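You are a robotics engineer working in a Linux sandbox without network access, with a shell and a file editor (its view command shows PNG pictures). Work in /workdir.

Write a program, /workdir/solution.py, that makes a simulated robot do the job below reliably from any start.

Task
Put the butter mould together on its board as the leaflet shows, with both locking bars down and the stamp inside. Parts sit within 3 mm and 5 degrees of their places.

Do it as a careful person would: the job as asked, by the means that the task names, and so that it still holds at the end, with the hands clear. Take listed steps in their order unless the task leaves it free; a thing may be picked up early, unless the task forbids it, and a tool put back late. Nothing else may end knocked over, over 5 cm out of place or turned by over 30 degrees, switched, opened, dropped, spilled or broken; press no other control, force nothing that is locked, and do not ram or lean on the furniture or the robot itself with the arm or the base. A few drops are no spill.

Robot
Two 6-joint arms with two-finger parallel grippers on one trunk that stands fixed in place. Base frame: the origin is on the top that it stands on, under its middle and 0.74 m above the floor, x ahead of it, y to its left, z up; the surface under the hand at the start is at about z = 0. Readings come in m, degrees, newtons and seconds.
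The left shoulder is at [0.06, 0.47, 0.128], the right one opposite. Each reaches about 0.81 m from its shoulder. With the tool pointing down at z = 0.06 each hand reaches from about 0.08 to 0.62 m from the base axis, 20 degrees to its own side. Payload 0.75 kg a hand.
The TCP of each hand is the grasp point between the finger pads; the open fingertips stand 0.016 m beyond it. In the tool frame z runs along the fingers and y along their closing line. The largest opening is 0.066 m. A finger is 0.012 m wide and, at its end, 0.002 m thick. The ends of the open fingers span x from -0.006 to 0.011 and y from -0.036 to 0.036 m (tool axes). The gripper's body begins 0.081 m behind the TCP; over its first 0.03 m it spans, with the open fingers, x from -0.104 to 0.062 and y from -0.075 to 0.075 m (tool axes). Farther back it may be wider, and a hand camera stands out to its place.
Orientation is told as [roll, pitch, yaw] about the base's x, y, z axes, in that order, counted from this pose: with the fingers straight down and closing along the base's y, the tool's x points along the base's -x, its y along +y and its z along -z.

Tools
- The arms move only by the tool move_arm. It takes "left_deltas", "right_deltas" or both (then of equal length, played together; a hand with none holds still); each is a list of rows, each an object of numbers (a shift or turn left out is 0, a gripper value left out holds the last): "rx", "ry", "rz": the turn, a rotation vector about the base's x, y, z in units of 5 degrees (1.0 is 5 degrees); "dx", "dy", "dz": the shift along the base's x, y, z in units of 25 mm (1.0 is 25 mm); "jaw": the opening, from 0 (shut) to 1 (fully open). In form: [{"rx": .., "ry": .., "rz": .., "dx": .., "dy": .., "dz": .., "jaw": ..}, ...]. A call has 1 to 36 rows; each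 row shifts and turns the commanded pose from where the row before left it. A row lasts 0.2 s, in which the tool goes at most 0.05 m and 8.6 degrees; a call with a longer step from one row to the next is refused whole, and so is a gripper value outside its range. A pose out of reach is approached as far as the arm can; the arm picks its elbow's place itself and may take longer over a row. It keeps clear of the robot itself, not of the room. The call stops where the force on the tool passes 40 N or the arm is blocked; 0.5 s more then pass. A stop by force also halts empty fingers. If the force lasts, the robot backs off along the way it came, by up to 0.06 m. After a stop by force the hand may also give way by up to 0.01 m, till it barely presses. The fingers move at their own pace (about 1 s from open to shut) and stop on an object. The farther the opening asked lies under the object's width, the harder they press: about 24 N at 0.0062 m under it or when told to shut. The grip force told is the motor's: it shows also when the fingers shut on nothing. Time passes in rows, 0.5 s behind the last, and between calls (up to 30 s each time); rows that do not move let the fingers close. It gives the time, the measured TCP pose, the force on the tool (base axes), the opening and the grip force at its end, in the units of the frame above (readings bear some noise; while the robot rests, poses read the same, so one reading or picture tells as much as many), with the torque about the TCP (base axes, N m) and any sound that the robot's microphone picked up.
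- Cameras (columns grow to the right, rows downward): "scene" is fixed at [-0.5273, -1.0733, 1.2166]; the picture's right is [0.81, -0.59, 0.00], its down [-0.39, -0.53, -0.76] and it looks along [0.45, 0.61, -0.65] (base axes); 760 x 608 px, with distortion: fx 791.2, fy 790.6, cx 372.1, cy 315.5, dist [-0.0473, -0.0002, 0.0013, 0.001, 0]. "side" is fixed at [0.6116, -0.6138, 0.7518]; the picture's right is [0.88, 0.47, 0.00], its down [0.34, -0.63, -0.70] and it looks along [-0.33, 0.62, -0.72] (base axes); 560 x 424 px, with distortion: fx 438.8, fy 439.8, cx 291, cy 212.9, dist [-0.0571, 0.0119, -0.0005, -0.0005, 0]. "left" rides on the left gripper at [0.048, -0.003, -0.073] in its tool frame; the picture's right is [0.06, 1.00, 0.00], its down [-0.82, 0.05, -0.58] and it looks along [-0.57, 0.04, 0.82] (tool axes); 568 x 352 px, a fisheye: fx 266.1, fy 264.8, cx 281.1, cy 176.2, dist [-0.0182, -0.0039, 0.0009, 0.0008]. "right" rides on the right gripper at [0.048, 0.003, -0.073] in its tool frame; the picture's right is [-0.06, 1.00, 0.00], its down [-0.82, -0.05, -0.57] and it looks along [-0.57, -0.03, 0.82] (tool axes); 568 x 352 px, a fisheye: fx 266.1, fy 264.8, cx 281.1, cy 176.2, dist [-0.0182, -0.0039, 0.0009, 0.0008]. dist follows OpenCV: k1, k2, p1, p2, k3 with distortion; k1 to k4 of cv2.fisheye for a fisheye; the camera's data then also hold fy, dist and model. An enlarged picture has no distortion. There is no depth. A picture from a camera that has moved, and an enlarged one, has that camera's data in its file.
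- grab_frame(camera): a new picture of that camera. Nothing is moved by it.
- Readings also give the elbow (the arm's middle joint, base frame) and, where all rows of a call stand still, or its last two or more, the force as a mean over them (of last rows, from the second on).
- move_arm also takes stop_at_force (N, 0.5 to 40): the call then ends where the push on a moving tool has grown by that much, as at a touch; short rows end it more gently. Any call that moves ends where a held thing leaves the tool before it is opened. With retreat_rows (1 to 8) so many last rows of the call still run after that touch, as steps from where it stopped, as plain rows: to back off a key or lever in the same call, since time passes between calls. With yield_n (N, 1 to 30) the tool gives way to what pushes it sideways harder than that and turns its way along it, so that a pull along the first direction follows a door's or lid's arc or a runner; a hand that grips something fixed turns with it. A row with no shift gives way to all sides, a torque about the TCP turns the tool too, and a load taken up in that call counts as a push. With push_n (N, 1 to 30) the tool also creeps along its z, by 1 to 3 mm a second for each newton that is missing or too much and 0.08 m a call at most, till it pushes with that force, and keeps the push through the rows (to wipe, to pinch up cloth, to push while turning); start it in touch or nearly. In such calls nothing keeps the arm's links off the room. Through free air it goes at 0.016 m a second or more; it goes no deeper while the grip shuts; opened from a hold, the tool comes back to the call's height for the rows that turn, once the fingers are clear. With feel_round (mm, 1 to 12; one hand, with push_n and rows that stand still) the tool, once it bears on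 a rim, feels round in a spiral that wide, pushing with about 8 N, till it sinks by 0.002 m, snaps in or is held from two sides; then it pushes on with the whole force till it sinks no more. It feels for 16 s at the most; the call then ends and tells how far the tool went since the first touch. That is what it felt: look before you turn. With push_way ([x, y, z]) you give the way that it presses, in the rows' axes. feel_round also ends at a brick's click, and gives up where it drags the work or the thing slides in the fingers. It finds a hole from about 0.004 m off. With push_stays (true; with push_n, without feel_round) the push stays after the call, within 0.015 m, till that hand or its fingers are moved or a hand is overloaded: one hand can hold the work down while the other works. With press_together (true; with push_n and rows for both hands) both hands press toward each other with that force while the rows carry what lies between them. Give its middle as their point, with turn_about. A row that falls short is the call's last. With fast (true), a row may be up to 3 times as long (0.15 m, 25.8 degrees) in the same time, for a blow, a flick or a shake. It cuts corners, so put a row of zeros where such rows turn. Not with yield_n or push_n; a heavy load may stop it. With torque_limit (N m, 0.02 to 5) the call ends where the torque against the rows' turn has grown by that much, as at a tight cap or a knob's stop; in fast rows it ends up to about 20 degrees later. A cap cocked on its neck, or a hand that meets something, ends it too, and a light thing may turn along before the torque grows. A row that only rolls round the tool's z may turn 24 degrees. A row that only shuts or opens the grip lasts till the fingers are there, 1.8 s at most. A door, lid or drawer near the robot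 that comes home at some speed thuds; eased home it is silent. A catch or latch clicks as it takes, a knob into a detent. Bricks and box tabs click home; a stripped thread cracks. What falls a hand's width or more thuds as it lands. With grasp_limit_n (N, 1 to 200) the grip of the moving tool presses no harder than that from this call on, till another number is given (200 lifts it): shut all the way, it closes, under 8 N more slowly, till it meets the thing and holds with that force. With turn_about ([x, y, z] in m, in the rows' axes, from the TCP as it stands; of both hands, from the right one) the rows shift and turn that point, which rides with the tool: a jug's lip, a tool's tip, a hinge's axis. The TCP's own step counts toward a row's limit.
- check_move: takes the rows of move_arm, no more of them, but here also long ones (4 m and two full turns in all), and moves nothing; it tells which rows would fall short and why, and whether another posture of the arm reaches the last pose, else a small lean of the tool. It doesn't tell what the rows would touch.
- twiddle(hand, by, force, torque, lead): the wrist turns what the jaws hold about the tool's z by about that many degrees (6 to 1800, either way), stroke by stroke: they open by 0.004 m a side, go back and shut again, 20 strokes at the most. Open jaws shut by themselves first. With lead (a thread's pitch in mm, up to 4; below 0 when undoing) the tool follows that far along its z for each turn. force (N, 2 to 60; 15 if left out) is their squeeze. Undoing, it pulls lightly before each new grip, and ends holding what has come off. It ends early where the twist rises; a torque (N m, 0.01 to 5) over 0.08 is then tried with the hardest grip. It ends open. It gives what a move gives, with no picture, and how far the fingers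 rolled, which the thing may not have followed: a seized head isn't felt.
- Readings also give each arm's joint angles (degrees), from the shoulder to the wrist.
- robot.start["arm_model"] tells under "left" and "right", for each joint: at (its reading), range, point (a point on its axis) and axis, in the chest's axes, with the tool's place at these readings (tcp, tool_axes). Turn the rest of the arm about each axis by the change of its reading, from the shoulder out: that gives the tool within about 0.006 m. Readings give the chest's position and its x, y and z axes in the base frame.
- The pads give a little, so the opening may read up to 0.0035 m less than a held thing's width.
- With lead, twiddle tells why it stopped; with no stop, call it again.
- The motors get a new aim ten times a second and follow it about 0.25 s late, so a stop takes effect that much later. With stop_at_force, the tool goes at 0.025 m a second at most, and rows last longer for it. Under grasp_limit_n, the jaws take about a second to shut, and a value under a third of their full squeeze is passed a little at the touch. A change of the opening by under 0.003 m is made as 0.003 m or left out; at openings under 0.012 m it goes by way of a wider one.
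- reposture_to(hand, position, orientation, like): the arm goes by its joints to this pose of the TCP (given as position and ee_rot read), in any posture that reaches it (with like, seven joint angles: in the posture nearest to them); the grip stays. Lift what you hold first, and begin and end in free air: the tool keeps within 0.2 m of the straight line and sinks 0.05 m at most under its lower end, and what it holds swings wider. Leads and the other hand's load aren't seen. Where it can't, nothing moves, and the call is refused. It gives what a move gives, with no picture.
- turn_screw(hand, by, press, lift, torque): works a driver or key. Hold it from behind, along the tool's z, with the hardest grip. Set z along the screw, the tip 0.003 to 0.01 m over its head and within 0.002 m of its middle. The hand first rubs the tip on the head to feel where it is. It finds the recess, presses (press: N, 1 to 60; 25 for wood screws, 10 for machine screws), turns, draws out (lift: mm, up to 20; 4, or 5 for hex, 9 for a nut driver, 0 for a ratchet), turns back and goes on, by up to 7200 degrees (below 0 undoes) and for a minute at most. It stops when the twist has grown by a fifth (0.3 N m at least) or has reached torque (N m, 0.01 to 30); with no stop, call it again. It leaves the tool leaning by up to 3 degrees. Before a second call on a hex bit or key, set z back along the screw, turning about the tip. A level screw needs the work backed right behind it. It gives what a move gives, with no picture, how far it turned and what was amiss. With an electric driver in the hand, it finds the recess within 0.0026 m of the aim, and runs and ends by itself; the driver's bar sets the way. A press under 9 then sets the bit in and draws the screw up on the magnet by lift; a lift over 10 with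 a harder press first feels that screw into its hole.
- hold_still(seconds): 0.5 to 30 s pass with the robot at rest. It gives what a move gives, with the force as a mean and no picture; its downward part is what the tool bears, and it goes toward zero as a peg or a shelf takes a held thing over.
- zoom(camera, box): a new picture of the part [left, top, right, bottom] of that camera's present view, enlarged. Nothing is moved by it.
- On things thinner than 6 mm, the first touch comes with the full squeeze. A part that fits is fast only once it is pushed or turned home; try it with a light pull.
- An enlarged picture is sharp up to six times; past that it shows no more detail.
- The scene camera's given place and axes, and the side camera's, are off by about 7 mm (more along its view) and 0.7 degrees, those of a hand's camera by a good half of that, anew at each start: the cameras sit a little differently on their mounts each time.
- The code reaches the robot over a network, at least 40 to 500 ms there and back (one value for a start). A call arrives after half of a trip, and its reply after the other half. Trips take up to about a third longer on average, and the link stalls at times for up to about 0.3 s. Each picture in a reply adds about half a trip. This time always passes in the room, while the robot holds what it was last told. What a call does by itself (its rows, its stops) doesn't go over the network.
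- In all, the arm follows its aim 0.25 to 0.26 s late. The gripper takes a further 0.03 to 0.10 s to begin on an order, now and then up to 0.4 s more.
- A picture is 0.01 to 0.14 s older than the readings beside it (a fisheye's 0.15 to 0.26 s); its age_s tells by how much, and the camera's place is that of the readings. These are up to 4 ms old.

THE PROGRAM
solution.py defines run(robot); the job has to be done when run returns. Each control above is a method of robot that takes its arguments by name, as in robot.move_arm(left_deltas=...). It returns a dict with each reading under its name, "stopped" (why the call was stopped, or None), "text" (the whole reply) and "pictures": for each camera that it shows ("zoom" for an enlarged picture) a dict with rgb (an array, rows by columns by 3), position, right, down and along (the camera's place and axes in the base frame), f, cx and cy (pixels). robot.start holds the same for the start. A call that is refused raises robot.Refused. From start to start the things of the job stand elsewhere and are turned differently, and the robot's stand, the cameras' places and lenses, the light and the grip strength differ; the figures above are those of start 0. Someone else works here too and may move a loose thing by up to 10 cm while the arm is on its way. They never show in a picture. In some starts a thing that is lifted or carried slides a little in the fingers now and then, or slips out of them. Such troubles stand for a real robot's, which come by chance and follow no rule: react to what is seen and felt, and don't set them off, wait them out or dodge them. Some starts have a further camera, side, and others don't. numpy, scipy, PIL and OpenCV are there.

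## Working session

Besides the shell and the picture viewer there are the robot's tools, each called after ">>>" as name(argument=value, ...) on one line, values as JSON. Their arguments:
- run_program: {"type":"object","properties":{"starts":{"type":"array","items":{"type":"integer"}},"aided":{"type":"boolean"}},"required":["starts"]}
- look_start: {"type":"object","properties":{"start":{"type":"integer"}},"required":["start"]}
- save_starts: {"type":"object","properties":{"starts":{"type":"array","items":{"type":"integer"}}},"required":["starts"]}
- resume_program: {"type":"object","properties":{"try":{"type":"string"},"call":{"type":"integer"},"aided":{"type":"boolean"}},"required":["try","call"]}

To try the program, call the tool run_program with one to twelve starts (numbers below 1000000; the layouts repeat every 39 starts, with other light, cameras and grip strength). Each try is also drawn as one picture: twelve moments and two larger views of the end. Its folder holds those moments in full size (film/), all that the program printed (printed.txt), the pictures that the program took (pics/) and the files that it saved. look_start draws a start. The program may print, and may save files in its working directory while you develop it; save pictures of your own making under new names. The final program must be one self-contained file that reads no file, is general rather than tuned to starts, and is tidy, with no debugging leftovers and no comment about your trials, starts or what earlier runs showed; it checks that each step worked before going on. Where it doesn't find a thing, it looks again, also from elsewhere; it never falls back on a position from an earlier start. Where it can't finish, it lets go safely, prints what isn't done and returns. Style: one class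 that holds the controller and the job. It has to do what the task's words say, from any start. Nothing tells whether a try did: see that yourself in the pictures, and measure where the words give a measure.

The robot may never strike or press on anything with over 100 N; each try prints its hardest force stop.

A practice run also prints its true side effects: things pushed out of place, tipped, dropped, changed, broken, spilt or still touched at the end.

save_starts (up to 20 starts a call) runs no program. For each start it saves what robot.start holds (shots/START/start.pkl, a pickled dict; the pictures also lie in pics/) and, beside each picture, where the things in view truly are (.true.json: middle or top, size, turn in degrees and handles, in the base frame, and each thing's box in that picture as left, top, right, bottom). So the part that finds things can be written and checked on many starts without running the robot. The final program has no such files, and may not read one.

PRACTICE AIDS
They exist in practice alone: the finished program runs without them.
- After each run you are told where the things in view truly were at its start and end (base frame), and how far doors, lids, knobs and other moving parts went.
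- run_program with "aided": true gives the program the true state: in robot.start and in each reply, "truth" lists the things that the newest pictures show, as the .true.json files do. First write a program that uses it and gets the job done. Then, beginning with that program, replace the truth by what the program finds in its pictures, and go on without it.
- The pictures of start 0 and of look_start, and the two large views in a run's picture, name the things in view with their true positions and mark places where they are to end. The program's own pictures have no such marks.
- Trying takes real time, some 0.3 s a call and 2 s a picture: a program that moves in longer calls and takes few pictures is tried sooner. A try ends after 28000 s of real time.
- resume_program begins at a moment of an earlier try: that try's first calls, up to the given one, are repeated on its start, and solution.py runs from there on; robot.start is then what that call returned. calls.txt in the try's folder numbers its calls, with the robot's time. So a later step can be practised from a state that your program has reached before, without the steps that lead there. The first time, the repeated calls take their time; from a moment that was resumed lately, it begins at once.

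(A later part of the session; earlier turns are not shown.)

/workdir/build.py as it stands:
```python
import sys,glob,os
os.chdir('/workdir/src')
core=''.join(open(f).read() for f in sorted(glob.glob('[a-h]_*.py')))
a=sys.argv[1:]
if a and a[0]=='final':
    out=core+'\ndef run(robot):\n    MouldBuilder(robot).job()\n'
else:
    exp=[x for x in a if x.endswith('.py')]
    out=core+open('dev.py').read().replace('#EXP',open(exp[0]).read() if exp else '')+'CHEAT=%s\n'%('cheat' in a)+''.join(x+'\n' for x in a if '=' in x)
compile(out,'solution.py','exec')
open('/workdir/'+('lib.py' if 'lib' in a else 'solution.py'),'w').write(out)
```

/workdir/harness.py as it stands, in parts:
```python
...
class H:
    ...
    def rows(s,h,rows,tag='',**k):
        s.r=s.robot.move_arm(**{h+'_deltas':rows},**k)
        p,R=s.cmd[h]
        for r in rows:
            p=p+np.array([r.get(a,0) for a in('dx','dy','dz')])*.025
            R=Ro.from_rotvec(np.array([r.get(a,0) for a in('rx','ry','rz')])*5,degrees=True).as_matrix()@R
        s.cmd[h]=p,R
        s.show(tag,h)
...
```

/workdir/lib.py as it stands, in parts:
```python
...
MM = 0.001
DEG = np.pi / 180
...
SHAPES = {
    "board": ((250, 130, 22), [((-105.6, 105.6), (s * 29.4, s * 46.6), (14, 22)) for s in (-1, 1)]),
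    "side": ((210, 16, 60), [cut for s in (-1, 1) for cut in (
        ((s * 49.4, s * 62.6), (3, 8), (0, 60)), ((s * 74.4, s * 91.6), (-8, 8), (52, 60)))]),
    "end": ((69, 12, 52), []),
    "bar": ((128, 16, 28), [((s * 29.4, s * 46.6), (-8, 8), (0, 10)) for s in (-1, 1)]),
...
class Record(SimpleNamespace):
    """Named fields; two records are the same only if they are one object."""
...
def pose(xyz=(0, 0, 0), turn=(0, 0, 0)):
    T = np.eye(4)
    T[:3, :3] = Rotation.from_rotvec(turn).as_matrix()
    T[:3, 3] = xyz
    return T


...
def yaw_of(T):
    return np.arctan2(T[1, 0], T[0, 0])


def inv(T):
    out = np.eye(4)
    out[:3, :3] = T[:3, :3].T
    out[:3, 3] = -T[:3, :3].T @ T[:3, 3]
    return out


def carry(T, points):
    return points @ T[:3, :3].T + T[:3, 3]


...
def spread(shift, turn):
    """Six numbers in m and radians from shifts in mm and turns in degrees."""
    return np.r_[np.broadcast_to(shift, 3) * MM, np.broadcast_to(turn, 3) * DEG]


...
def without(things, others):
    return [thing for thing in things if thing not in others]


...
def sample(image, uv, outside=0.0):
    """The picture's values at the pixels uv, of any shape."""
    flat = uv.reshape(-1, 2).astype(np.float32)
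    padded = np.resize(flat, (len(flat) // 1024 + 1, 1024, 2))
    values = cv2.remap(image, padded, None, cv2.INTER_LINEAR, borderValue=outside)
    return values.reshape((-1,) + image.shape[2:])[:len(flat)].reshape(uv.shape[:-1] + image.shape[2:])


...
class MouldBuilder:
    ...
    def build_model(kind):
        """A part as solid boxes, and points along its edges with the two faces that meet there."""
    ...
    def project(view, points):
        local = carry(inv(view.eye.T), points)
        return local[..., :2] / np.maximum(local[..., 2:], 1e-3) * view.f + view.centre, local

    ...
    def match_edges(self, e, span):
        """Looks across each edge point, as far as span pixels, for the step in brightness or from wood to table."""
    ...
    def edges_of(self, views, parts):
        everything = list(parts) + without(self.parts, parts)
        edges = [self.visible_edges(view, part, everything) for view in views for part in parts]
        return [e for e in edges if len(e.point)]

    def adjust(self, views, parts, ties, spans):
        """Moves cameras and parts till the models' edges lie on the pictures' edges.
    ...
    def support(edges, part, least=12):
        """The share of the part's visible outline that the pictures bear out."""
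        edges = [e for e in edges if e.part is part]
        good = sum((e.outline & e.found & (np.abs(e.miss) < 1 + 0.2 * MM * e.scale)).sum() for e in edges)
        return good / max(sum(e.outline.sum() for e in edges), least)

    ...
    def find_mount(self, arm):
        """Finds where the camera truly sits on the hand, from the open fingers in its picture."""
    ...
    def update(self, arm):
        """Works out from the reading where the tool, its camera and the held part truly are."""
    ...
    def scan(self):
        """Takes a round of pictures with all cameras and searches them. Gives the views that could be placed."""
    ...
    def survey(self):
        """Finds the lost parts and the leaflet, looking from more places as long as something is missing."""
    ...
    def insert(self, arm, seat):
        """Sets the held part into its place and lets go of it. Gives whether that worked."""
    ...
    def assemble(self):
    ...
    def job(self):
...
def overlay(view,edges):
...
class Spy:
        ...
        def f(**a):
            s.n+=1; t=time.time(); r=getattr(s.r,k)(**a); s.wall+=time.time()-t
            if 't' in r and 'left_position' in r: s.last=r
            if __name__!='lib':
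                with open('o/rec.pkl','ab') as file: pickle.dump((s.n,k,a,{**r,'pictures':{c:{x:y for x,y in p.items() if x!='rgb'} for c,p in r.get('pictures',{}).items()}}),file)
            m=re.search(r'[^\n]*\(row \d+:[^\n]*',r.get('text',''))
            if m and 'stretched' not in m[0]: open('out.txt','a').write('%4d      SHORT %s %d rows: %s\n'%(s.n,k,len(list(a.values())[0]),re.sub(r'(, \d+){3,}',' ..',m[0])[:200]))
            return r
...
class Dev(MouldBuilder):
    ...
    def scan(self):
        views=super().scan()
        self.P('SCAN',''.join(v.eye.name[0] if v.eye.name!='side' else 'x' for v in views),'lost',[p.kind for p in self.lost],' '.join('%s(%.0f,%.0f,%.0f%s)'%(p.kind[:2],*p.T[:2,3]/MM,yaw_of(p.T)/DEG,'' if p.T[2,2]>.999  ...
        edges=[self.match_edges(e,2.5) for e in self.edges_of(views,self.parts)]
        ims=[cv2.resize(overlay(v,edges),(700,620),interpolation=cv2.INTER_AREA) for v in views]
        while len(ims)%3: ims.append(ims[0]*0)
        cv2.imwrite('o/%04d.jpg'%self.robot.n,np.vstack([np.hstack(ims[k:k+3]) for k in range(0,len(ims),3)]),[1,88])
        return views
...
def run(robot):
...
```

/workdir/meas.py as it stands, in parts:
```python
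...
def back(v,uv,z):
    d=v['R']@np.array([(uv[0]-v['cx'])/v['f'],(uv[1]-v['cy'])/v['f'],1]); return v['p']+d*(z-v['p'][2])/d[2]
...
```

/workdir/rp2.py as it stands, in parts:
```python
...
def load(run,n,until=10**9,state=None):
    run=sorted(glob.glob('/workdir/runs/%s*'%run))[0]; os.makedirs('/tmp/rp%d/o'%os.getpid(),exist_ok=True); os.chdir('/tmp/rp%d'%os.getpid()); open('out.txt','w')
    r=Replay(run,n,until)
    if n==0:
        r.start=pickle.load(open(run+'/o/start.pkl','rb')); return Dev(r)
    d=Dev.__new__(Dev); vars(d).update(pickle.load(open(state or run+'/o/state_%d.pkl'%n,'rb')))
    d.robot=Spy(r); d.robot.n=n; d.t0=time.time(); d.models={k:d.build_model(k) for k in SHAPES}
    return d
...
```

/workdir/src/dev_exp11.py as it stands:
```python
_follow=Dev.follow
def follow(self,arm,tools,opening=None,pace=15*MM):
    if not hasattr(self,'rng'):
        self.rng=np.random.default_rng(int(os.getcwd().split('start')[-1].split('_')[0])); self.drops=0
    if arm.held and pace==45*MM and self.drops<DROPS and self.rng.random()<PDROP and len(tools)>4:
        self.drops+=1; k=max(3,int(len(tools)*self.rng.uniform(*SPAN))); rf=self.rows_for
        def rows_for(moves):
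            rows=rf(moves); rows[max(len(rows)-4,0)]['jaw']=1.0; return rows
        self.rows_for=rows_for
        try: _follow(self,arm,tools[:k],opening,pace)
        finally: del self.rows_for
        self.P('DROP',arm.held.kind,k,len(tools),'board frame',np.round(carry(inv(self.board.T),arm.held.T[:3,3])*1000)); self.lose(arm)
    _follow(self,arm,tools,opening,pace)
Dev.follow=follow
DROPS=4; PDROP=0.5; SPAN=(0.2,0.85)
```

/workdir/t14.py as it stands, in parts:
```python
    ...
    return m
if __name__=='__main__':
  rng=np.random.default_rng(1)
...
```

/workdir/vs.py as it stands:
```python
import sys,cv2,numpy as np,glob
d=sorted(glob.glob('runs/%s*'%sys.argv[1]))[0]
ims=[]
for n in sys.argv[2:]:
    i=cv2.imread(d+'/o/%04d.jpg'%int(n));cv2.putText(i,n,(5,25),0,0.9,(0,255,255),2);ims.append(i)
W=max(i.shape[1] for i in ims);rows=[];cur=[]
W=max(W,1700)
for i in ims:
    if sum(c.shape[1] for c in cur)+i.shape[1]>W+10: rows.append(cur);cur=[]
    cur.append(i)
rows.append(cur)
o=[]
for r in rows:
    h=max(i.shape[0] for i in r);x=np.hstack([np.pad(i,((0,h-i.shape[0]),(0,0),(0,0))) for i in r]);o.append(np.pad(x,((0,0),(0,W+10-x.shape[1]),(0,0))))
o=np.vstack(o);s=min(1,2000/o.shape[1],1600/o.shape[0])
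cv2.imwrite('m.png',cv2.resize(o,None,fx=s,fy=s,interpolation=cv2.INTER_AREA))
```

View /workdir/m.png

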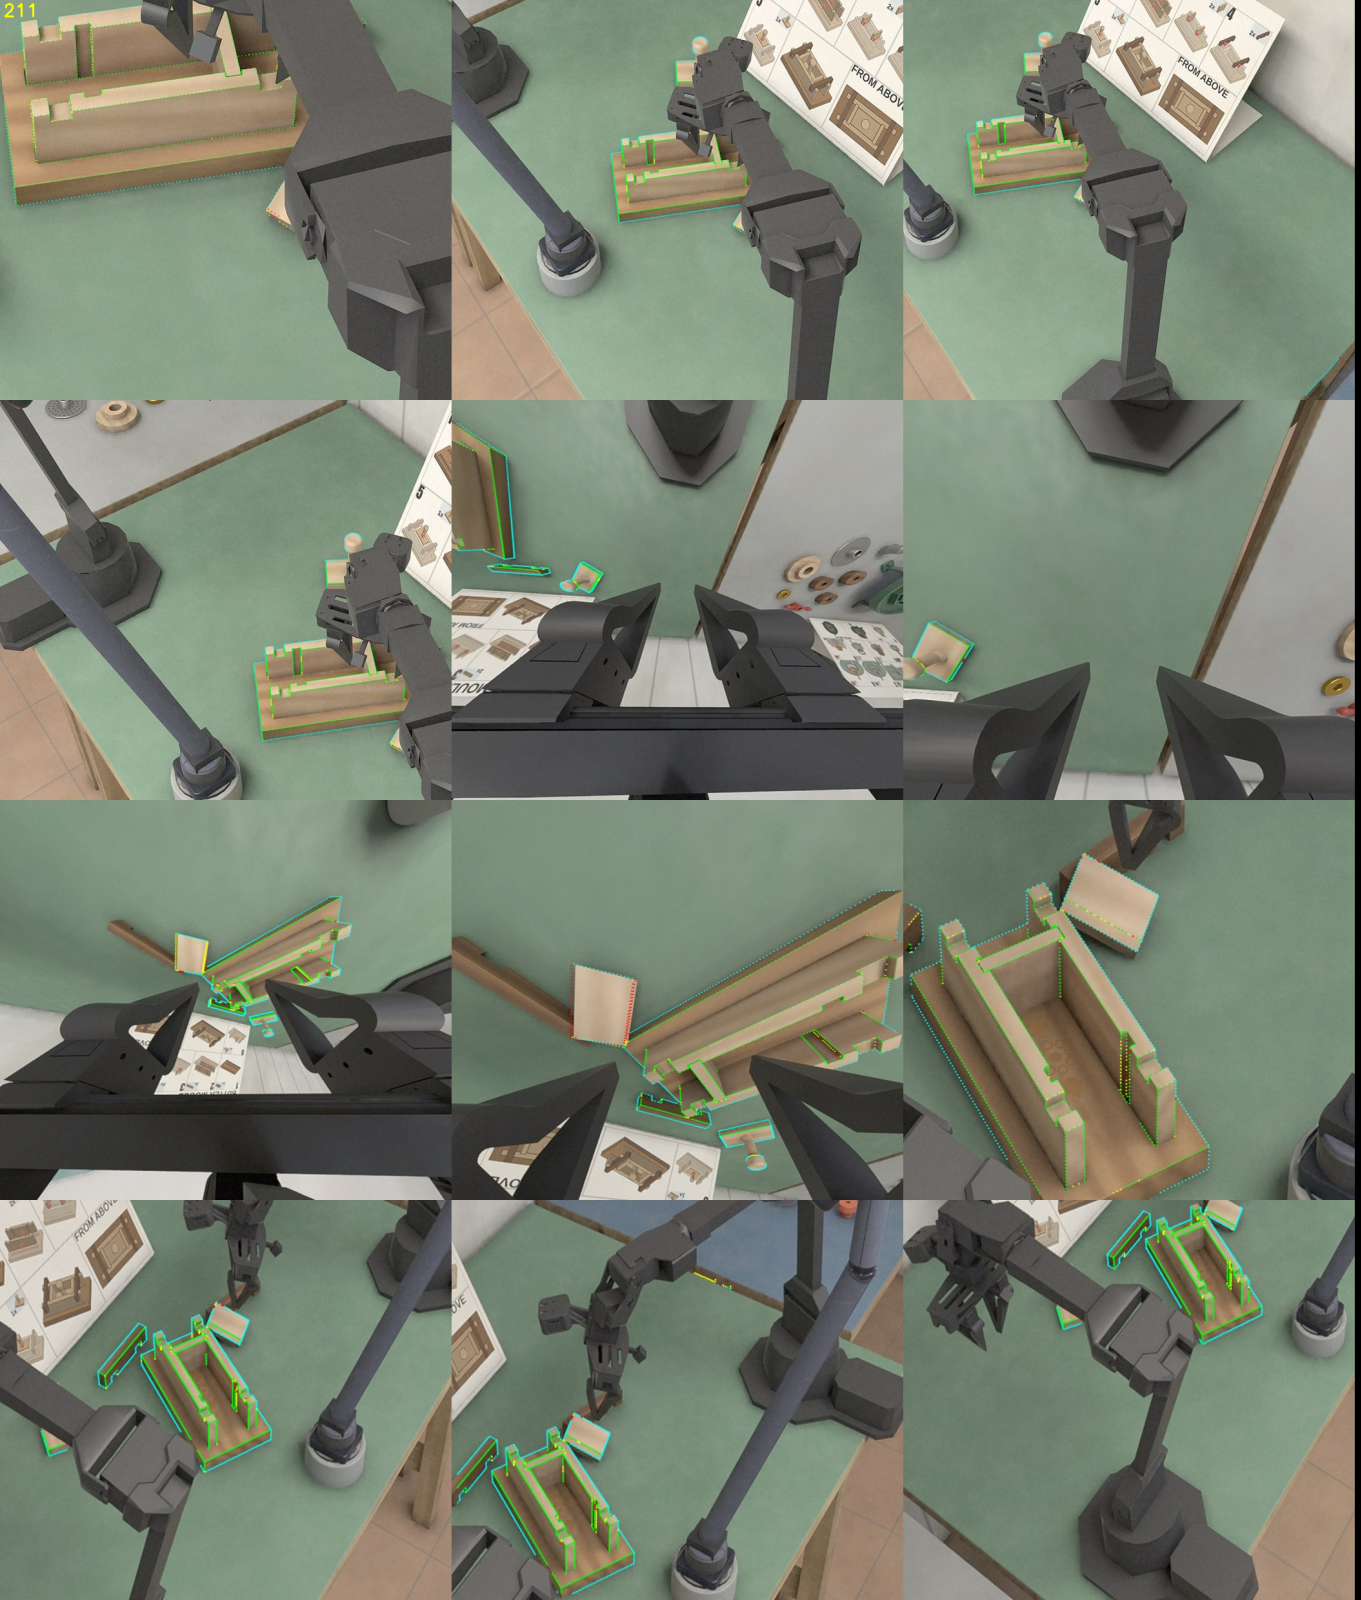

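```bash
cd /workdir && ls runs/*/o/rec.pkl | sed 's/_start.*//' | uniq -c; du -sh runs; df -h . | tail -1; python3 build.py lib && cat > q1.py <<'E'
import sys
from rp2 import *
def first_scan(run,verbose=True):
    d=load(run,0,60); log=[]
    disc=d.discover; ass=d.assess
    def assess(view,group,T):
        r=ass(view,group,T); log.append((view,group[0].kind,r)); return r
    d.assess=assess
    def discover(view):
        n=len(d.parts); k=len(log); disc(view)
        for p in d.parts[n:]:
            q=max(r[0] for v,kind,r in log[k:] if kind==p.kind and np.linalg.norm(r[1][:3,3]-p.T[:3,3])<1e-3)
            print(view.eye.name,p.kind,np.round(p.T[:2,3]*1000),'%.2f'%q)
    d.discover=discover
    for a in d.arms: d.find_mount(a)
    views=d.scan()
    edges=[d.match_edges(e,2.5) for e in d.edges_of(views,d.parts)]
    for p in d.parts: print(p.kind,'%.2f'%d.support(edges,p),' '.join('%s%.2f/%d'%(e.view.eye.name[0],d.support([e],p),e.outline.sum()) for e in edges if e.part is p))
    return d,views
if __name__=='__main__': first_scan(sys.argv[1])
E
python3 q1.py 032_start207; python3 vs.py 032_start207 12
```

```text
      1 runs/027
     12 runs/028
      1 runs/030
      1 runs/031
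     12 runs/032
8.7G	runs
/dev/vda        252G   12G   70G  15% /
scene board [233.  32.] 1.00
scene stamp [413. 217.] 0.99
scene end [ 110. -171.] 0.99
scene side [308. 369.] 0.98
scene side [165. 237.] 0.98
scene bar [406.  45.] 0.97
scene end [ 208. -290.] 0.96
scene bar [ 376. -610.] 0.85
board 0.97 s1.00/406 s1.00/406 s1.00/406 l0.85/358 l0.82/251 r0.99/373 r1.00/233 s1.00/348 s1.00/317 s1.00/347
stamp 0.99 s0.99/115 s0.99/115 s1.00/114 l0.99/115 l1.00/119 r1.00/30 s0.98/123 s0.99/123
end 1.00 s0.99/82 s1.00/82 s0.58/7 r1.00/65 r1.00/28 s1.00/82 s1.00/82 s1.00/82
side 0.96 s1.00/235 s0.98/235 s0.99/235 l0.92/231 l0.92/154 r0.94/101 s0.97/220 s0.93/237
side 0.99 s0.99/237 s1.00/213 s0.98/237 l0.99/151 l1.00/124 r0.97/73 s0.98/128 s0.98/127
bar 1.00 s1.00/97 s0.99/97 s1.00/98 l0.98/65 l1.00/75
end 1.00 s1.00/49 s1.00/49 r1.00/82 r1.00/82 s1.00/82 s1.00/82
bar 0.50 s0.00/37 r0.74/39 s0.69/45
```

View /workdir/m.png

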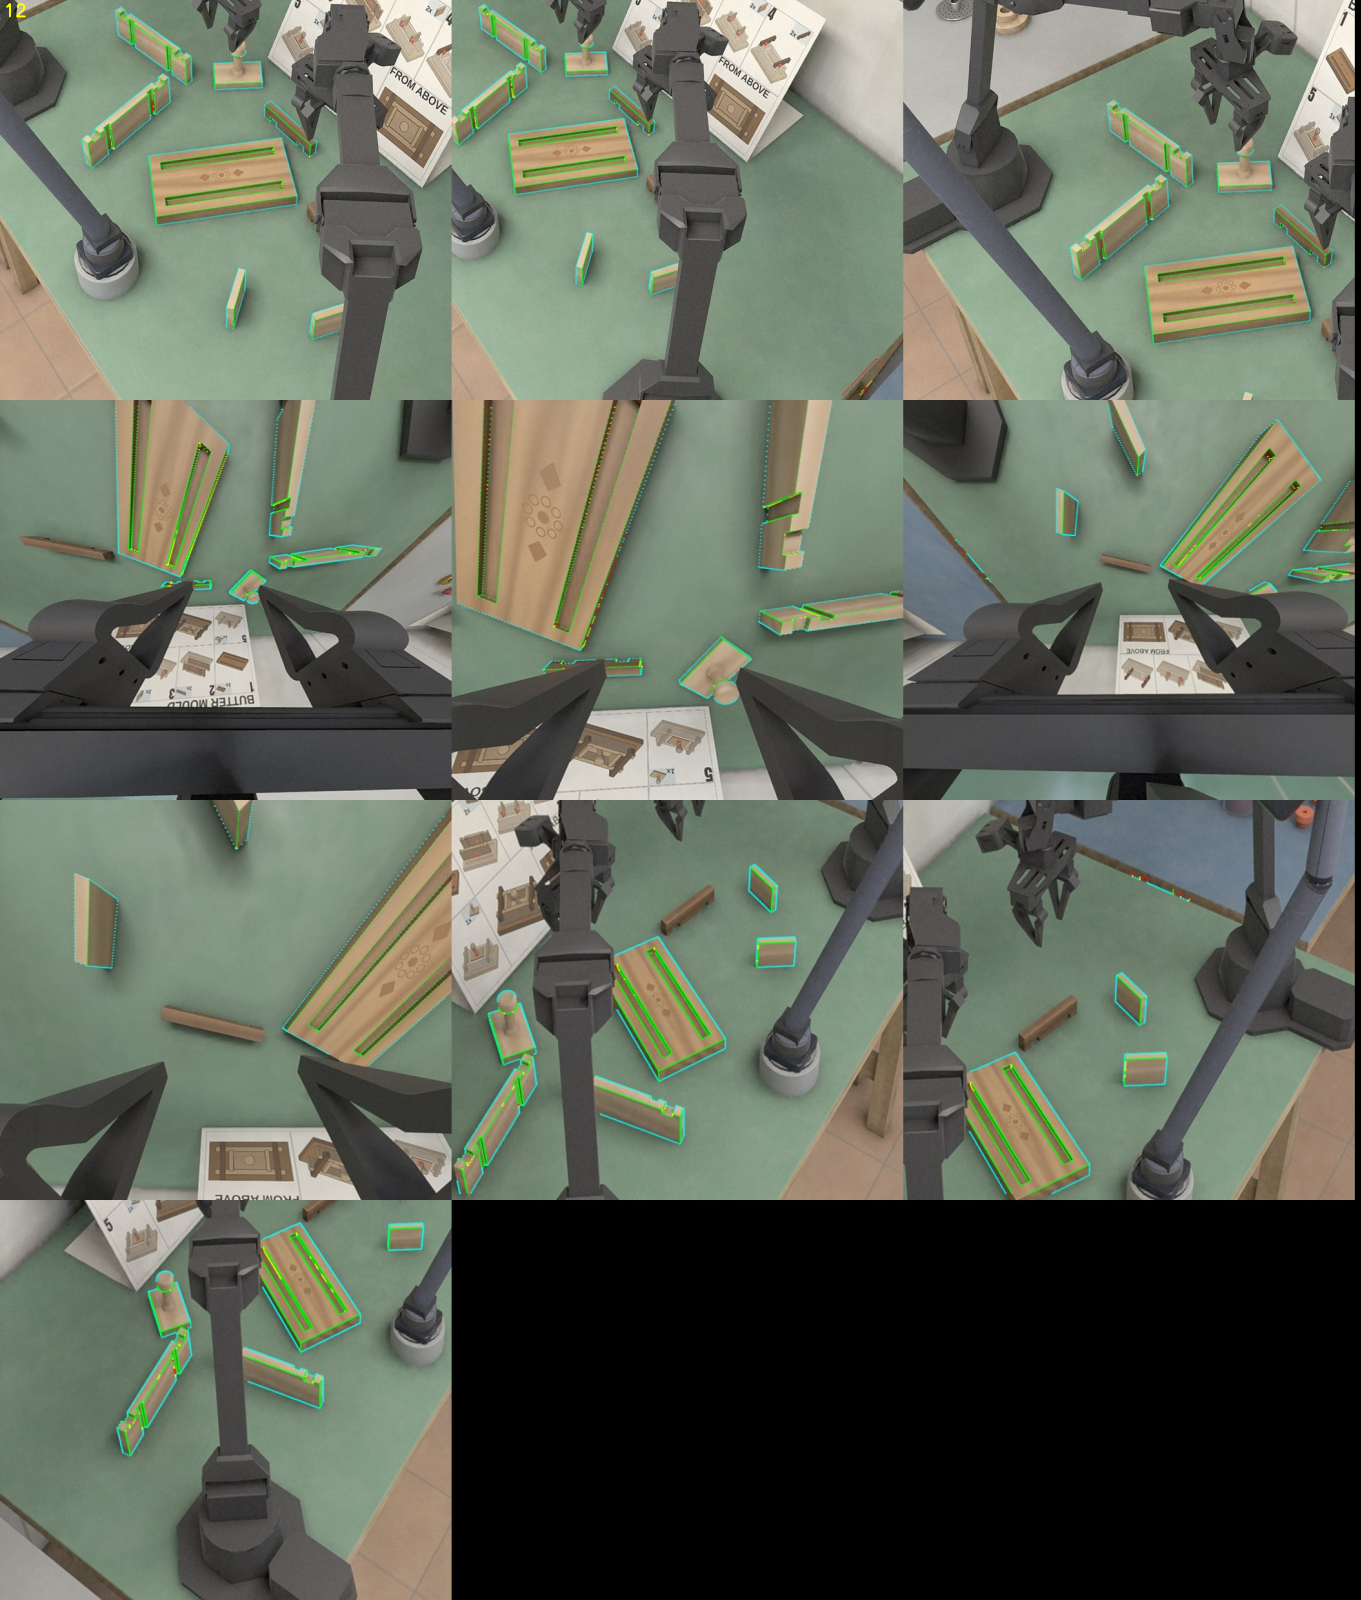

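```bash
cd /workdir && ls runs/032_start205 runs/032_start205/film | head -40; cat ed.py; cat > q2.py <<'E'
"""Replays recorded runs with the recorded build and dumps each scan's state and pictures."""
import sys,glob,pickle,os
from rp2 import *
import lib
def dump(run):
    name=os.path.basename(run); start=int(name.split('start')[-1].split('_')[0])
    states=[0]+sorted(int(f.split('_')[-1][:-4]) for f in glob.glob(run+'/o/state_*.pkl'))
    scans=[int(l.split()[0]) for l in open(run+'/out.txt') if ' SCAN ' in l]
    for a,b in zip(states,states[1:]+[10**6]):
        todo=[n for n in scans if a<n<=b][:3]
        if not todo: continue
        d=load(name,a,todo[-1]); scan=d.scan
        def spy(d=d,scan=scan):
            st=pickle.dumps({k:v for k,v in vars(d).items() if k not in ('robot','t0','models') and not callable(v)}); n=d.robot.n
            v=scan(); open('/workdir/old/scans/%s_%04d.pkl'%(name,n),'wb').write(st); print(name,n,flush=True); return v
        d.scan=spy
        try:
            if a==0:
                d.job()
            else:
                first=[1]; survey=d.survey; back=d.draw_back
                d.draw_back=lambda:None if d.robot.n==a else back()
                d.survey=lambda:None if d.robot.n==a else survey()
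                d.assemble()
        except Stop as e:
            if 'until' not in str(e): print(name,a,e,flush=True)
        except RuntimeError as e: print(name,a,e)
for r in sys.argv[1:]: dump('/workdir/'+r)
E
mkdir -p old/scans; python3 build.py lib dev_exp11.py SETBACKS=16; sed -i 's/os.getcwd().split(.start.)\[-1\].split(._.)\[0\]/0/' /dev/null; grep -n "getcwd" lib.py
```

```text
runs/032_start205:
calls.txt
film
film.png
o
out.txt
pics
printed.txt
sends.txt
solution.py

runs/032_start205/film:
00_0s.png
01_33s.png
02_53s.png
03_78s.png
04_95s.png
05_125s.png
06_163s.png
07_212s.png
08_251s.png
09_324s.png
10_390s.png
11_478s.png
def sub(f,a,b):
    s=open('/workdir/src/'+f).read(); assert a in s,(f,a); open('/workdir/src/'+f,'w').write(s.replace(a,b))
def cut(f,start,end,new):
    s=open('/workdir/src/'+f).read(); i=s.index(start); j=len(s) if end is None else s.index(end,i); open('/workdir/src/'+f,'w').write(s[:i]+new+s[j:])
1473:        th=true_things(int(os.getcwd().split('start')[-1].split('_')[0]))
1523:        self.rng=np.random.default_rng(int(os.getcwd().split('start')[-1].split('_')[0])); self.drops=0sed: couldn't edit /dev/null: not a regular file
```

```bash
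cd /workdir && python3 - <<'E'
s=open('rp2.py').read()
s=s.replace("os.makedirs('/tmp/rp%d/o'%os.getpid(),exist_ok=True); os.chdir('/tmp/rp%d'%os.getpid())","tmp='/tmp/rp%d_start%s'%(os.getpid(),run.split('start')[-1]); os.makedirs(tmp+'/o',exist_ok=True); os.chdir(tmp)")
open('rp2.py','w').write(s)
E
cp lib.py old/lib032.py
export OMP_NUM_THREADS=1 OPENBLAS_NUM_THREADS=1
(python3 q2.py runs/032_start20[0-5] > a.txt 2>&1 &) ; (python3 q2.py runs/032_start20[6-9] runs/032_start21? > b.txt 2>&1 &); sleep 570; cat a.txt b.txt | tr '\n' ';'
```

```text
032_start200 2;Looking again: the end slipped out of the fingers.;032_start200 127;Looking again: the end slipped out of the fingers.;032_start200 208;Looking again: the end slipped out of the fingers.;032_start200 235;Looking again: the end slipped out of the fingers.;032_start200 339;Looking again: the end slipped out of the fingers.;032_start200 367;Looking again: the end slipped out of the fingers.;032_start200 403;Looking again: the end slipped out of the fingers.;032_start200 431;032_start201 2;Looking again: the side slipped out of the fingers.;032_start201 115;Looking again: the side is the other way round.;032_start201 135;Looking again: the end slipped out of the fingers.;032_start201 278;Looking again: the end did not go into its place.;032_start201 519;Looking again: the end did not go into its place.;032_start201 791;Looking again: the end slipped out of the fingers.;032_start201 813;Looking again: the end slipped out of the fingers.;032_start201 883;032_start201 897;032_start201 911;032_start202 2;Looking again: the side slipped out of the fingers.;032_start202 27;Looking again: the side slipped out of the fingers.;032_start202 54;Looking again: the side slipped out of the fingers.;032_start202 131;032_start202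 151;Looking again: the side slipped out of the fingers.;032_start202 261;032_start202 283;032_start202 297;Looking again: the side slipped out of the fingers.;032_start202 324;032_start202 339;032_start202 354;032_start203 2;Looking again: the side slipped out of the fingers.;032_start203 67;Looking again: the side slipped out of the fingers.;032_start203 96;032_start206 2;Looking again: the side slipped out of the fingers.;032_start206 69;032_start206 83;032_start206 99;Looking again: the side is not where it was.;032_start206 183;032_start206 197;032_start206 211;Looking again: the side is not where it was.;032_start206 289;032_start206 303;032_start206 317;Looking again: the side is not where it was.;032_start206 395;032_start206 409;032_start206 423;Looking again: the side is not where it was.;032_start206 483;032_start206 497;032_start206 511;Looking again: the side is not where it was.;032_start206 530;032_start206 545;032_start206 560;
```

```bash
cd /workdir; pgrep -af q2.py; ls old/scans | wc -l; tail -3 a.txt b.txt; diff -rq src src_029 | head; head -c 300 solution.py; grep -c "def follow" solution.py
```

```text
73
Files src/a_head.py and src_029/a_head.py differ
Files src/d_motion.py and src_029/d_motion.py differ
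Files src/dev.py and src_029/dev.py differ
Only in src: dev_exp10.py
Only in src: dev_exp11.py
Files src/e_look.py and src_029/e_look.py differ
Files src/f_survey.py and src_029/f_survey.py differ
Files src/g_job.py and src_029/g_job.py differ
Files src/h_act.py and src_029/h_act.py differ
"""Puts the butter mould together: sides, ends, locking bars and stamp, in the leaflet's order.

The parts are found and followed by fitting their edges to the pictures. The same fit tells where
each hand truly is, so the arms' readings only have to bridge the short way between two looks.
A pose is 2tail: option used in invalid context -- 3
```

```bash
cd /workdir && cp -r src src_032 && cat > q3.py <<'E'
"""Loads a dumped scan: d=scan_state(name) replays the scan and gives (d, views)."""
from rp2 import *
def state(name):
    run,n=name.rsplit('_',1)
    if not os.path.exists('/workdir/old/scans/%s.pkl'%name): raise KeyError(name)
    return load(run,int(n),int(n)+16,state='/workdir/old/scans/%s.pkl'%name)
def show(d,views,parts,name='m.png',n=6):
    edges=[d.match_edges(e,2.5) for e in d.edges_of(views,parts)]
    ims=[]
    for v in views:
        es=[e for e in edges if e.view is v]
        if not es: continue
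        im=overlay(v,es); uv=np.vstack([e.uv for e in es])*1.5; c=(uv.min(0)+uv.max(0))/2; r=max(np.ptp(uv,axis=0).max()*.75,120)
        ims.append((len(uv)*r,cv2.warpAffine(im,np.array([[200/r,0,200-200/r*c[0]],[0,200/r,200-200/r*c[1]]]),(400,400))))
    ims=[i for _,i in sorted(ims,key=lambda x:-x[0])][:n]
    while len(ims)<n: ims.append(np.zeros((400,400,3),'u1'))
    return np.hstack(ims)
E
sleep 420; pgrep -af q2.py | wc -l; ls old/scans | wc -l; grep -v "^032_start[0-9]* [0-9]*$\|Looking" a.txt b.txt
```

```text
1
103
```

```bash
cd /workdir; pgrep -af q2.py; ls old/scans | wc -l; ls -d src_032 q3.py; python3 - <<'E'
import glob,pickle,sys
sys.path.insert(0,'/workdir')
from lib import *
for f in sorted(glob.glob('/workdir/old/scans/*.pkl')):
    s=pickle.load(open(f,'rb')); l=[p for p in s['lost'] if p.T is not None and p is not s['board']]
    if len(s['lost'])<8: print(f[-18:-4].replace('start',''),' '.join(p.kind for p in s['lost']),end='; ')
E
```

```text
106
q3.py
src_032
_200_0127 end; _200_0208 end; _200_0235 end; _200_0339 end; _200_0367 end; _200_0403 end; _200_0431 end; _201_0115 side; _201_0135 ; _201_0278 end; _201_0519 ; _201_0791 ; _201_0813 end; _201_0883 end; _201_0897 end; _201_0911 end; _202_0027 side; _202_0054 side; _202_0131 side; _202_0151 side; _202_0261 side; _202_0283 side; _202_0297 side; _202_0324 side; _202_0339 side; _202_0354 side; _203_0067 side; _203_0096 side; _203_0114 ; _203_0213 side; _203_0286 end; _203_0369 ; _203_0395 ; _204_0187 end; _204_0212 end; _204_0241 end; _204_0268 end; _204_0295 end; _205_0077 side; _205_0091 side; _205_0105 side; _206_0069 side; _206_0083 side stamp; _206_0099 side stamp; _206_0183 side; _206_0197 side; _206_0211 side; _206_0289 side; _206_0303 side; _206_0317 side; _206_0395 side; _206_0409 side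; _206_0423 side; _206_0483 side; _206_0497 side; _206_0511 side; _206_0530 side; _206_0545 side; _206_0560 side; _207_0027 side; _207_0199 end; _207_0217 end; _207_0236 end; _207_0263 ; _207_0287 ; _207_0311 ; _207_0333 ; _207_0357 ; _207_0381 ; _207_0405 ; _207_0427 ; _207_0445 end; _207_0472 end; _207_0538 end; _207_0614 ; _208_0117 end; _208_0344 bar; _208_0370 bar; _208_0397 bar; _208_0411 bar; _208_0425 bar; _209_0027 side; _209_0096 side; _209_0277 bar; _209_0391 bar; _210_0119 end; _210_0146 end; _210_0179 end; _210_0281 end; _211_0027 side; _211_0055 side; _211_0079 side; _211_0093 side; _211_0107 side; 
```

```bash
cd /workdir && cat > q4.py <<'E'
from q3 import *
names=sys.argv[1:]; rows=[]
for name in names:
    d=state('032_start'+name); lost=[p for p in d.lost]; spot=lost[0].T[:3,3]*[1,1,0]+[0,0,.03]
    views=d.scan(); pickle.dump((spot,views,{k:v for k,v in vars(d).items() if k not in ('robot','t0','models') and not callable(v)},lost),open('/workdir/old/v_%s.pkl'%name,'wb'))
    ims=[]
    for eye in dict.fromkeys(v.eye for v in views):
        v=[v for v in views if v.eye is eye][0]; uv,loc=d.project(v,spot)
        if loc[2]<.05 or (uv<0).any() or (uv>v.size).any(): continue
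        r=min(.16*v.f/loc[2],v.size[0]/2); im=overlay(v,[d.match_edges(e,2.5) for e in d.edges_of([v],d.parts)]); c=uv*1.5; r*=1.5
        ims.append(cv2.warpAffine(im,np.array([[170/r,0,170-170/r*c[0]],[0,170/r,170-170/r*c[1]]]),(340,340)))
    while len(ims)<3: ims.append(ims[0]*0)
    cv2.putText(ims[0],name,(5,20),0,.7,(0,255,255),2); rows.append(np.hstack(ims[:3]))
cv2.imwrite('/workdir/m%s.png'%os.environ.get('K',''),np.vstack(rows))
E
export OMP_NUM_THREADS=1 OPENBLAS_NUM_THREADS=1
K=1 python3 q4.py 201_0883 202_0131 202_0261 202_0324 205_0077 & K=2 python3 q4.py 206_0069 208_0397 211_0079 207_0199 201_0115; wait; python3 -c "
import cv2,numpy as np
cv2.imwrite('m.png',np.hstack([cv2.imread('m1.png'),cv2.imread('m2.png')]))"
```

```text
(no output)
```

View /workdir/m.png

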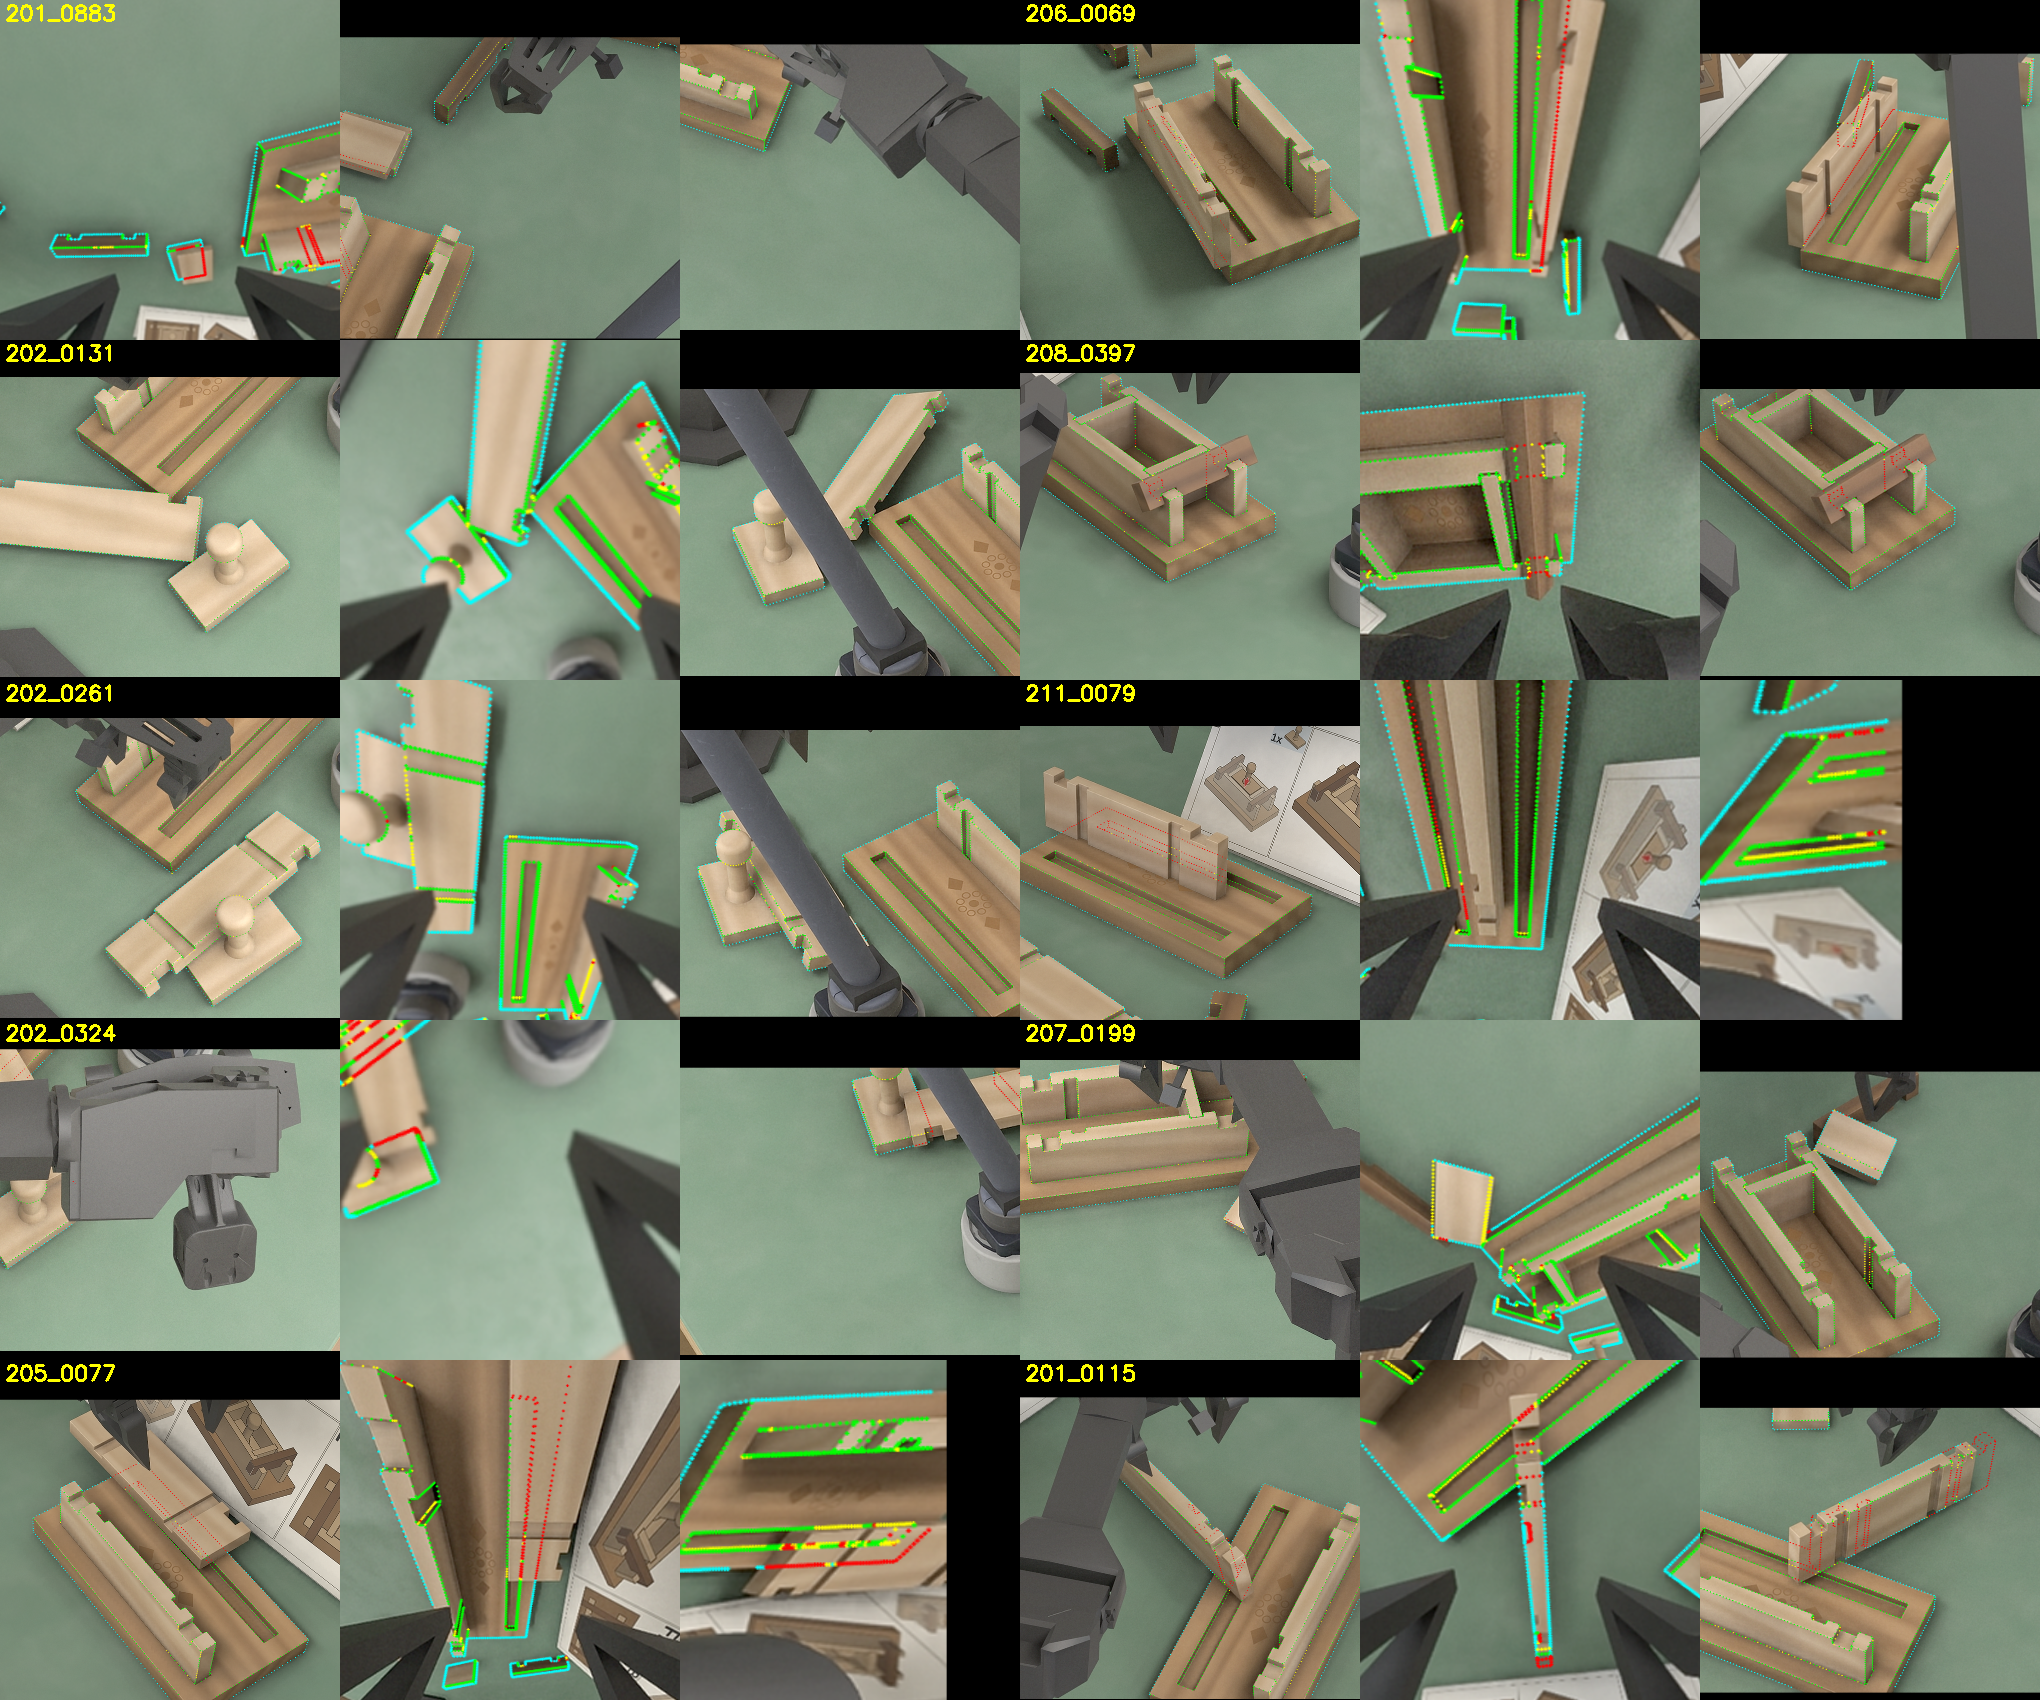

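```bash
cd /workdir && cat > q5.py <<'E'
from q3 import *
def get(name):
    spot,views,st,lost=pickle.load(open('/workdir/old/v_%s.pkl'%name,'rb'))
    d=Dev.__new__(Dev); vars(d).update(st); d.models={k:d.build_model(k) for k in SHAPES}; d.P=lambda *a:None
    part=lost[0]; d.parts=without(d.parts,[part]); part.T=part.T.copy(); part.T[:2,3]=spot[:2]
    return d,views,part
def strange_edges(self,view):
    slopes=[cv2.Sobel(view.tones,-1,*order)/8 for order in ((1,0),(0,1))]
    way=((slopes[0]+1j*slopes[1])**2).sum(2)
    way=way/(np.abs(way)+SAT)
    known=np.zeros(view.wood.shape,np.uint8)
    for e in self.edges_of([view],self.parts):
        uv=np.round(self.project(view,carry(e.part.T,e.point))[0]).astype(np.int32)
        cv2.polylines(known,np.split(uv,np.flatnonzero(np.diff(e.edge))+1),False,1,5)
    way*=(known==0)&~view.robot&(cv2.dilate(view.wood.astype(np.uint8),np.ones((5,5)))>0)
    return cv2.merge([way.real,way.imag,1.0*view.table]).astype(np.float32)
SAT=16
def hunt(self,views,part,N=6000,sig=0.07):
    model,spot=self.models[part.kind],part.T[:3,3]*[1,1,0]
    views=list({view.eye:view for view in views[::-1]}.values())
    images=[strange_edges(self,view) for view in views]
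    chosen=self.random.choice(np.flatnonzero(model.convex),60,replace=False); middle=model.size*[0,0,.5]
    point,along,face1,face2=model.point[chosen]-middle,model.along[chosen],model.face1[chosen],model.face2[chosen]
    inner=(self.random.random((20,3))-.5)*model.size*.8
    def score(poses,maps):
        total=0
        for view,image in zip(views,maps):
            P=(inv(view.eye.T)@poses).astype(np.float32); R=P[:,:3,:3].transpose(0,2,1)
            local=np.r_[point,inner].astype(np.float32)@R+P[:,None,:3,3]
            v=sample(image,local[...,:2]/np.maximum(local[...,2:],1e-3)*view.f+view.centre)
            local=local[:,:60]; eye=-(P[:,None,:3,3]@P[:,:3,:3])-point
            seen=np.maximum((eye*face1).sum(2),(eye*face2).sum(2))>0
            n=np.cross(local,along.astype(np.float32)@R); n=n[...,0]+1j*n[...,1]; n=n*n; n/=np.abs(n)+1e-12
            total=total+(seen*np.minimum(n.real*v[:,:60,0]+n.imag*v[:,:60,1],1)).mean(1)-TAB*v[:,60:,2].mean(1)
        return total
    rolls=self.random.choice((0,90,-90),N)+self.random.normal(size=N)*20
    yaws=yaw_of(part.T)/DEG+self.random.normal(size=N)*40+180*self.random.integers(0,2,N)
    poses=np.tile(np.eye(4),(N,1,1))
    poses[:,:3,:3]=Rotation.from_euler('xyz',np.c_[rolls,self.random.normal(size=N)*10,yaws],degrees=True).as_matrix()
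    poses[:,:3,3]=spot+np.c_[self.random.normal(size=(N,2))*sig,self.random.uniform(.01,.1,N)]
    for scale,count in SCHED:
        maps=[]
        for view,image in zip(views,images):
            s=np.clip(scale*MM*view.f/np.linalg.norm(spot-view.eye.T[:3,3]),1,25); m=cv2.GaussianBlur(image,(0,0),s); m[...,:2]*=max(s*.7,1); maps.append(m)
        sc=score(poses,maps); k=np.argsort(-sc)[:count]; poses,sc=poses[k],sc[k]
        for it in range(IT):
            M=max(1500//count,1); n=count*M
            step=self.random.normal(size=(n,6))*(self.random.random((n,6))<.5)*scale*MM*STEP
            turn=step[:,3:]/(np.hypot(model.size[[1,0,0]],model.size[[2,2,1]])/2)
            D=np.tile(np.eye(4),(n,1,1)); D[:,:3,:3]=Rotation.from_rotvec(turn).as_matrix(); D[:,:3,3]=step[:,:3]
            ch=np.repeat(poses,M,0)@D; s2=score(ch,maps).reshape(count,M); b=s2.argmax(1); s2=s2.max(1); up=s2>sc
            poses[up]=ch.reshape(count,M,4,4)[np.arange(count),b][up]; sc[up]=s2[up]
    k=np.argsort(-sc)
    return [T@pose(-middle) for T in poses[k]],sc[k]
SCHED=((10,750),(7,300),(5,100),(3,40),(2,15),(1.2,6)); IT=10; TAB=1; STEP=1.5
if __name__=='__main__':
    rows=[]
    for name in sys.argv[1:]:
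        d,views,part=get(name); t=time.time(); Ts,sc=hunt(d,views,part); t=time.time()-t; res=[]
        for T in Ts[:6]:
            p=Record(kind=part.kind,T=T,seat=None); e=d.adjust(views,[p],[(p,None,T,spread(6,8))],(4,4,3,3,2,2)); res.append((d.support(e,p),p))
        s,p=max(res,key=lambda r:r[0])
        print(name,'%.1fs'%t,np.round(sc,2),np.round([r[0] for r in res],2),np.round(p.T[:3,3]*1000),np.round(p.T[2,:3],2),'drop',np.round(part.T[:2,3]*1000),flush=True)
        rows.append(show(d,views,[p],n=2))
    cv2.imwrite('/workdir/m%s.png'%os.environ.get('K',''),np.vstack(rows))
E
export OMP_NUM_THREADS=1 OPENBLAS_NUM_THREADS=1
K=1 python3 q5.py 201_0883 202_0131 202_0261 202_0324 205_0077 & K=2 python3 q5.py 206_0069 208_0397 211_0079 207_0199 201_0115; wait; python3 -c "
import cv2,numpy as np
cv2.imwrite('m.png',cv2.resize(np.hstack([cv2.imread('m1.png'),cv2.imread('m2.png')]),None,fx=.7,fy=.7,interpolation=3))"
```

```text
Traceback (most recent call last):
  File "/workdir/q5.py", line 59, in <module>
    d,views,part=get(name); t=time.time(); Ts,sc=hunt(d,views,part); t=time.time()-t; res=[]
                                                 ~~~~^^^^^^^^^^^^^^
  File "/workdir/q5.py", line 21, in hunt
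    images=[strange_edges(self,view) for view in views]
            ~~~~~~~~~~~~~^^^^^^^^^^^
  File "/workdir/q5.py", line 16, in strange_edges
    return cv2.merge([way.real,way.imag,1.0*view.table]).astype(np.float32)
           ~~~~~~~~~^^^^^^^^^^^^^^^^^^^^^^^^^^^^^^^^^^^^
cv2.error: OpenCV(4.12.0) /io/opencv/modules/core/src/merge.dispatch.cpp:130: error: (-215:Assertion failed) mv[i].size == mv[0].size && mv[i].depth() == depth in function 'merge'

Traceback (most recent call last):
  File "/workdir/q5.py", line 59, in <module>
    d,views,part=get(name); t=time.time(); Ts,sc=hunt(d,views,part); t=time.time()-t; res=[]
                                                 ~~~~^^^^^^^^^^^^^^
  File "/workdir/q5.py", line 21, in hunt
    images=[strange_edges(self,view) for view in views]
            ~~~~~~~~~~~~~^^^^^^^^^^^
  File "/workdir/q5.py", line 16, in strange_edges
    return cv2.merge([way.real,way.imag,1.0*view.table]).astype(np.float32)
           ~~~~~~~~~^^^^^^^^^^^^^^^^^^^^^^^^^^^^^^^^^^^^
cv2.error: OpenCV(4.12.0) /io/opencv/modules/core/src/merge.dispatch.cpp:130: error: (-215:Assertion failed) mv[i].size == mv[0].size && mv[i].depth() == depth in function 'merge'
```

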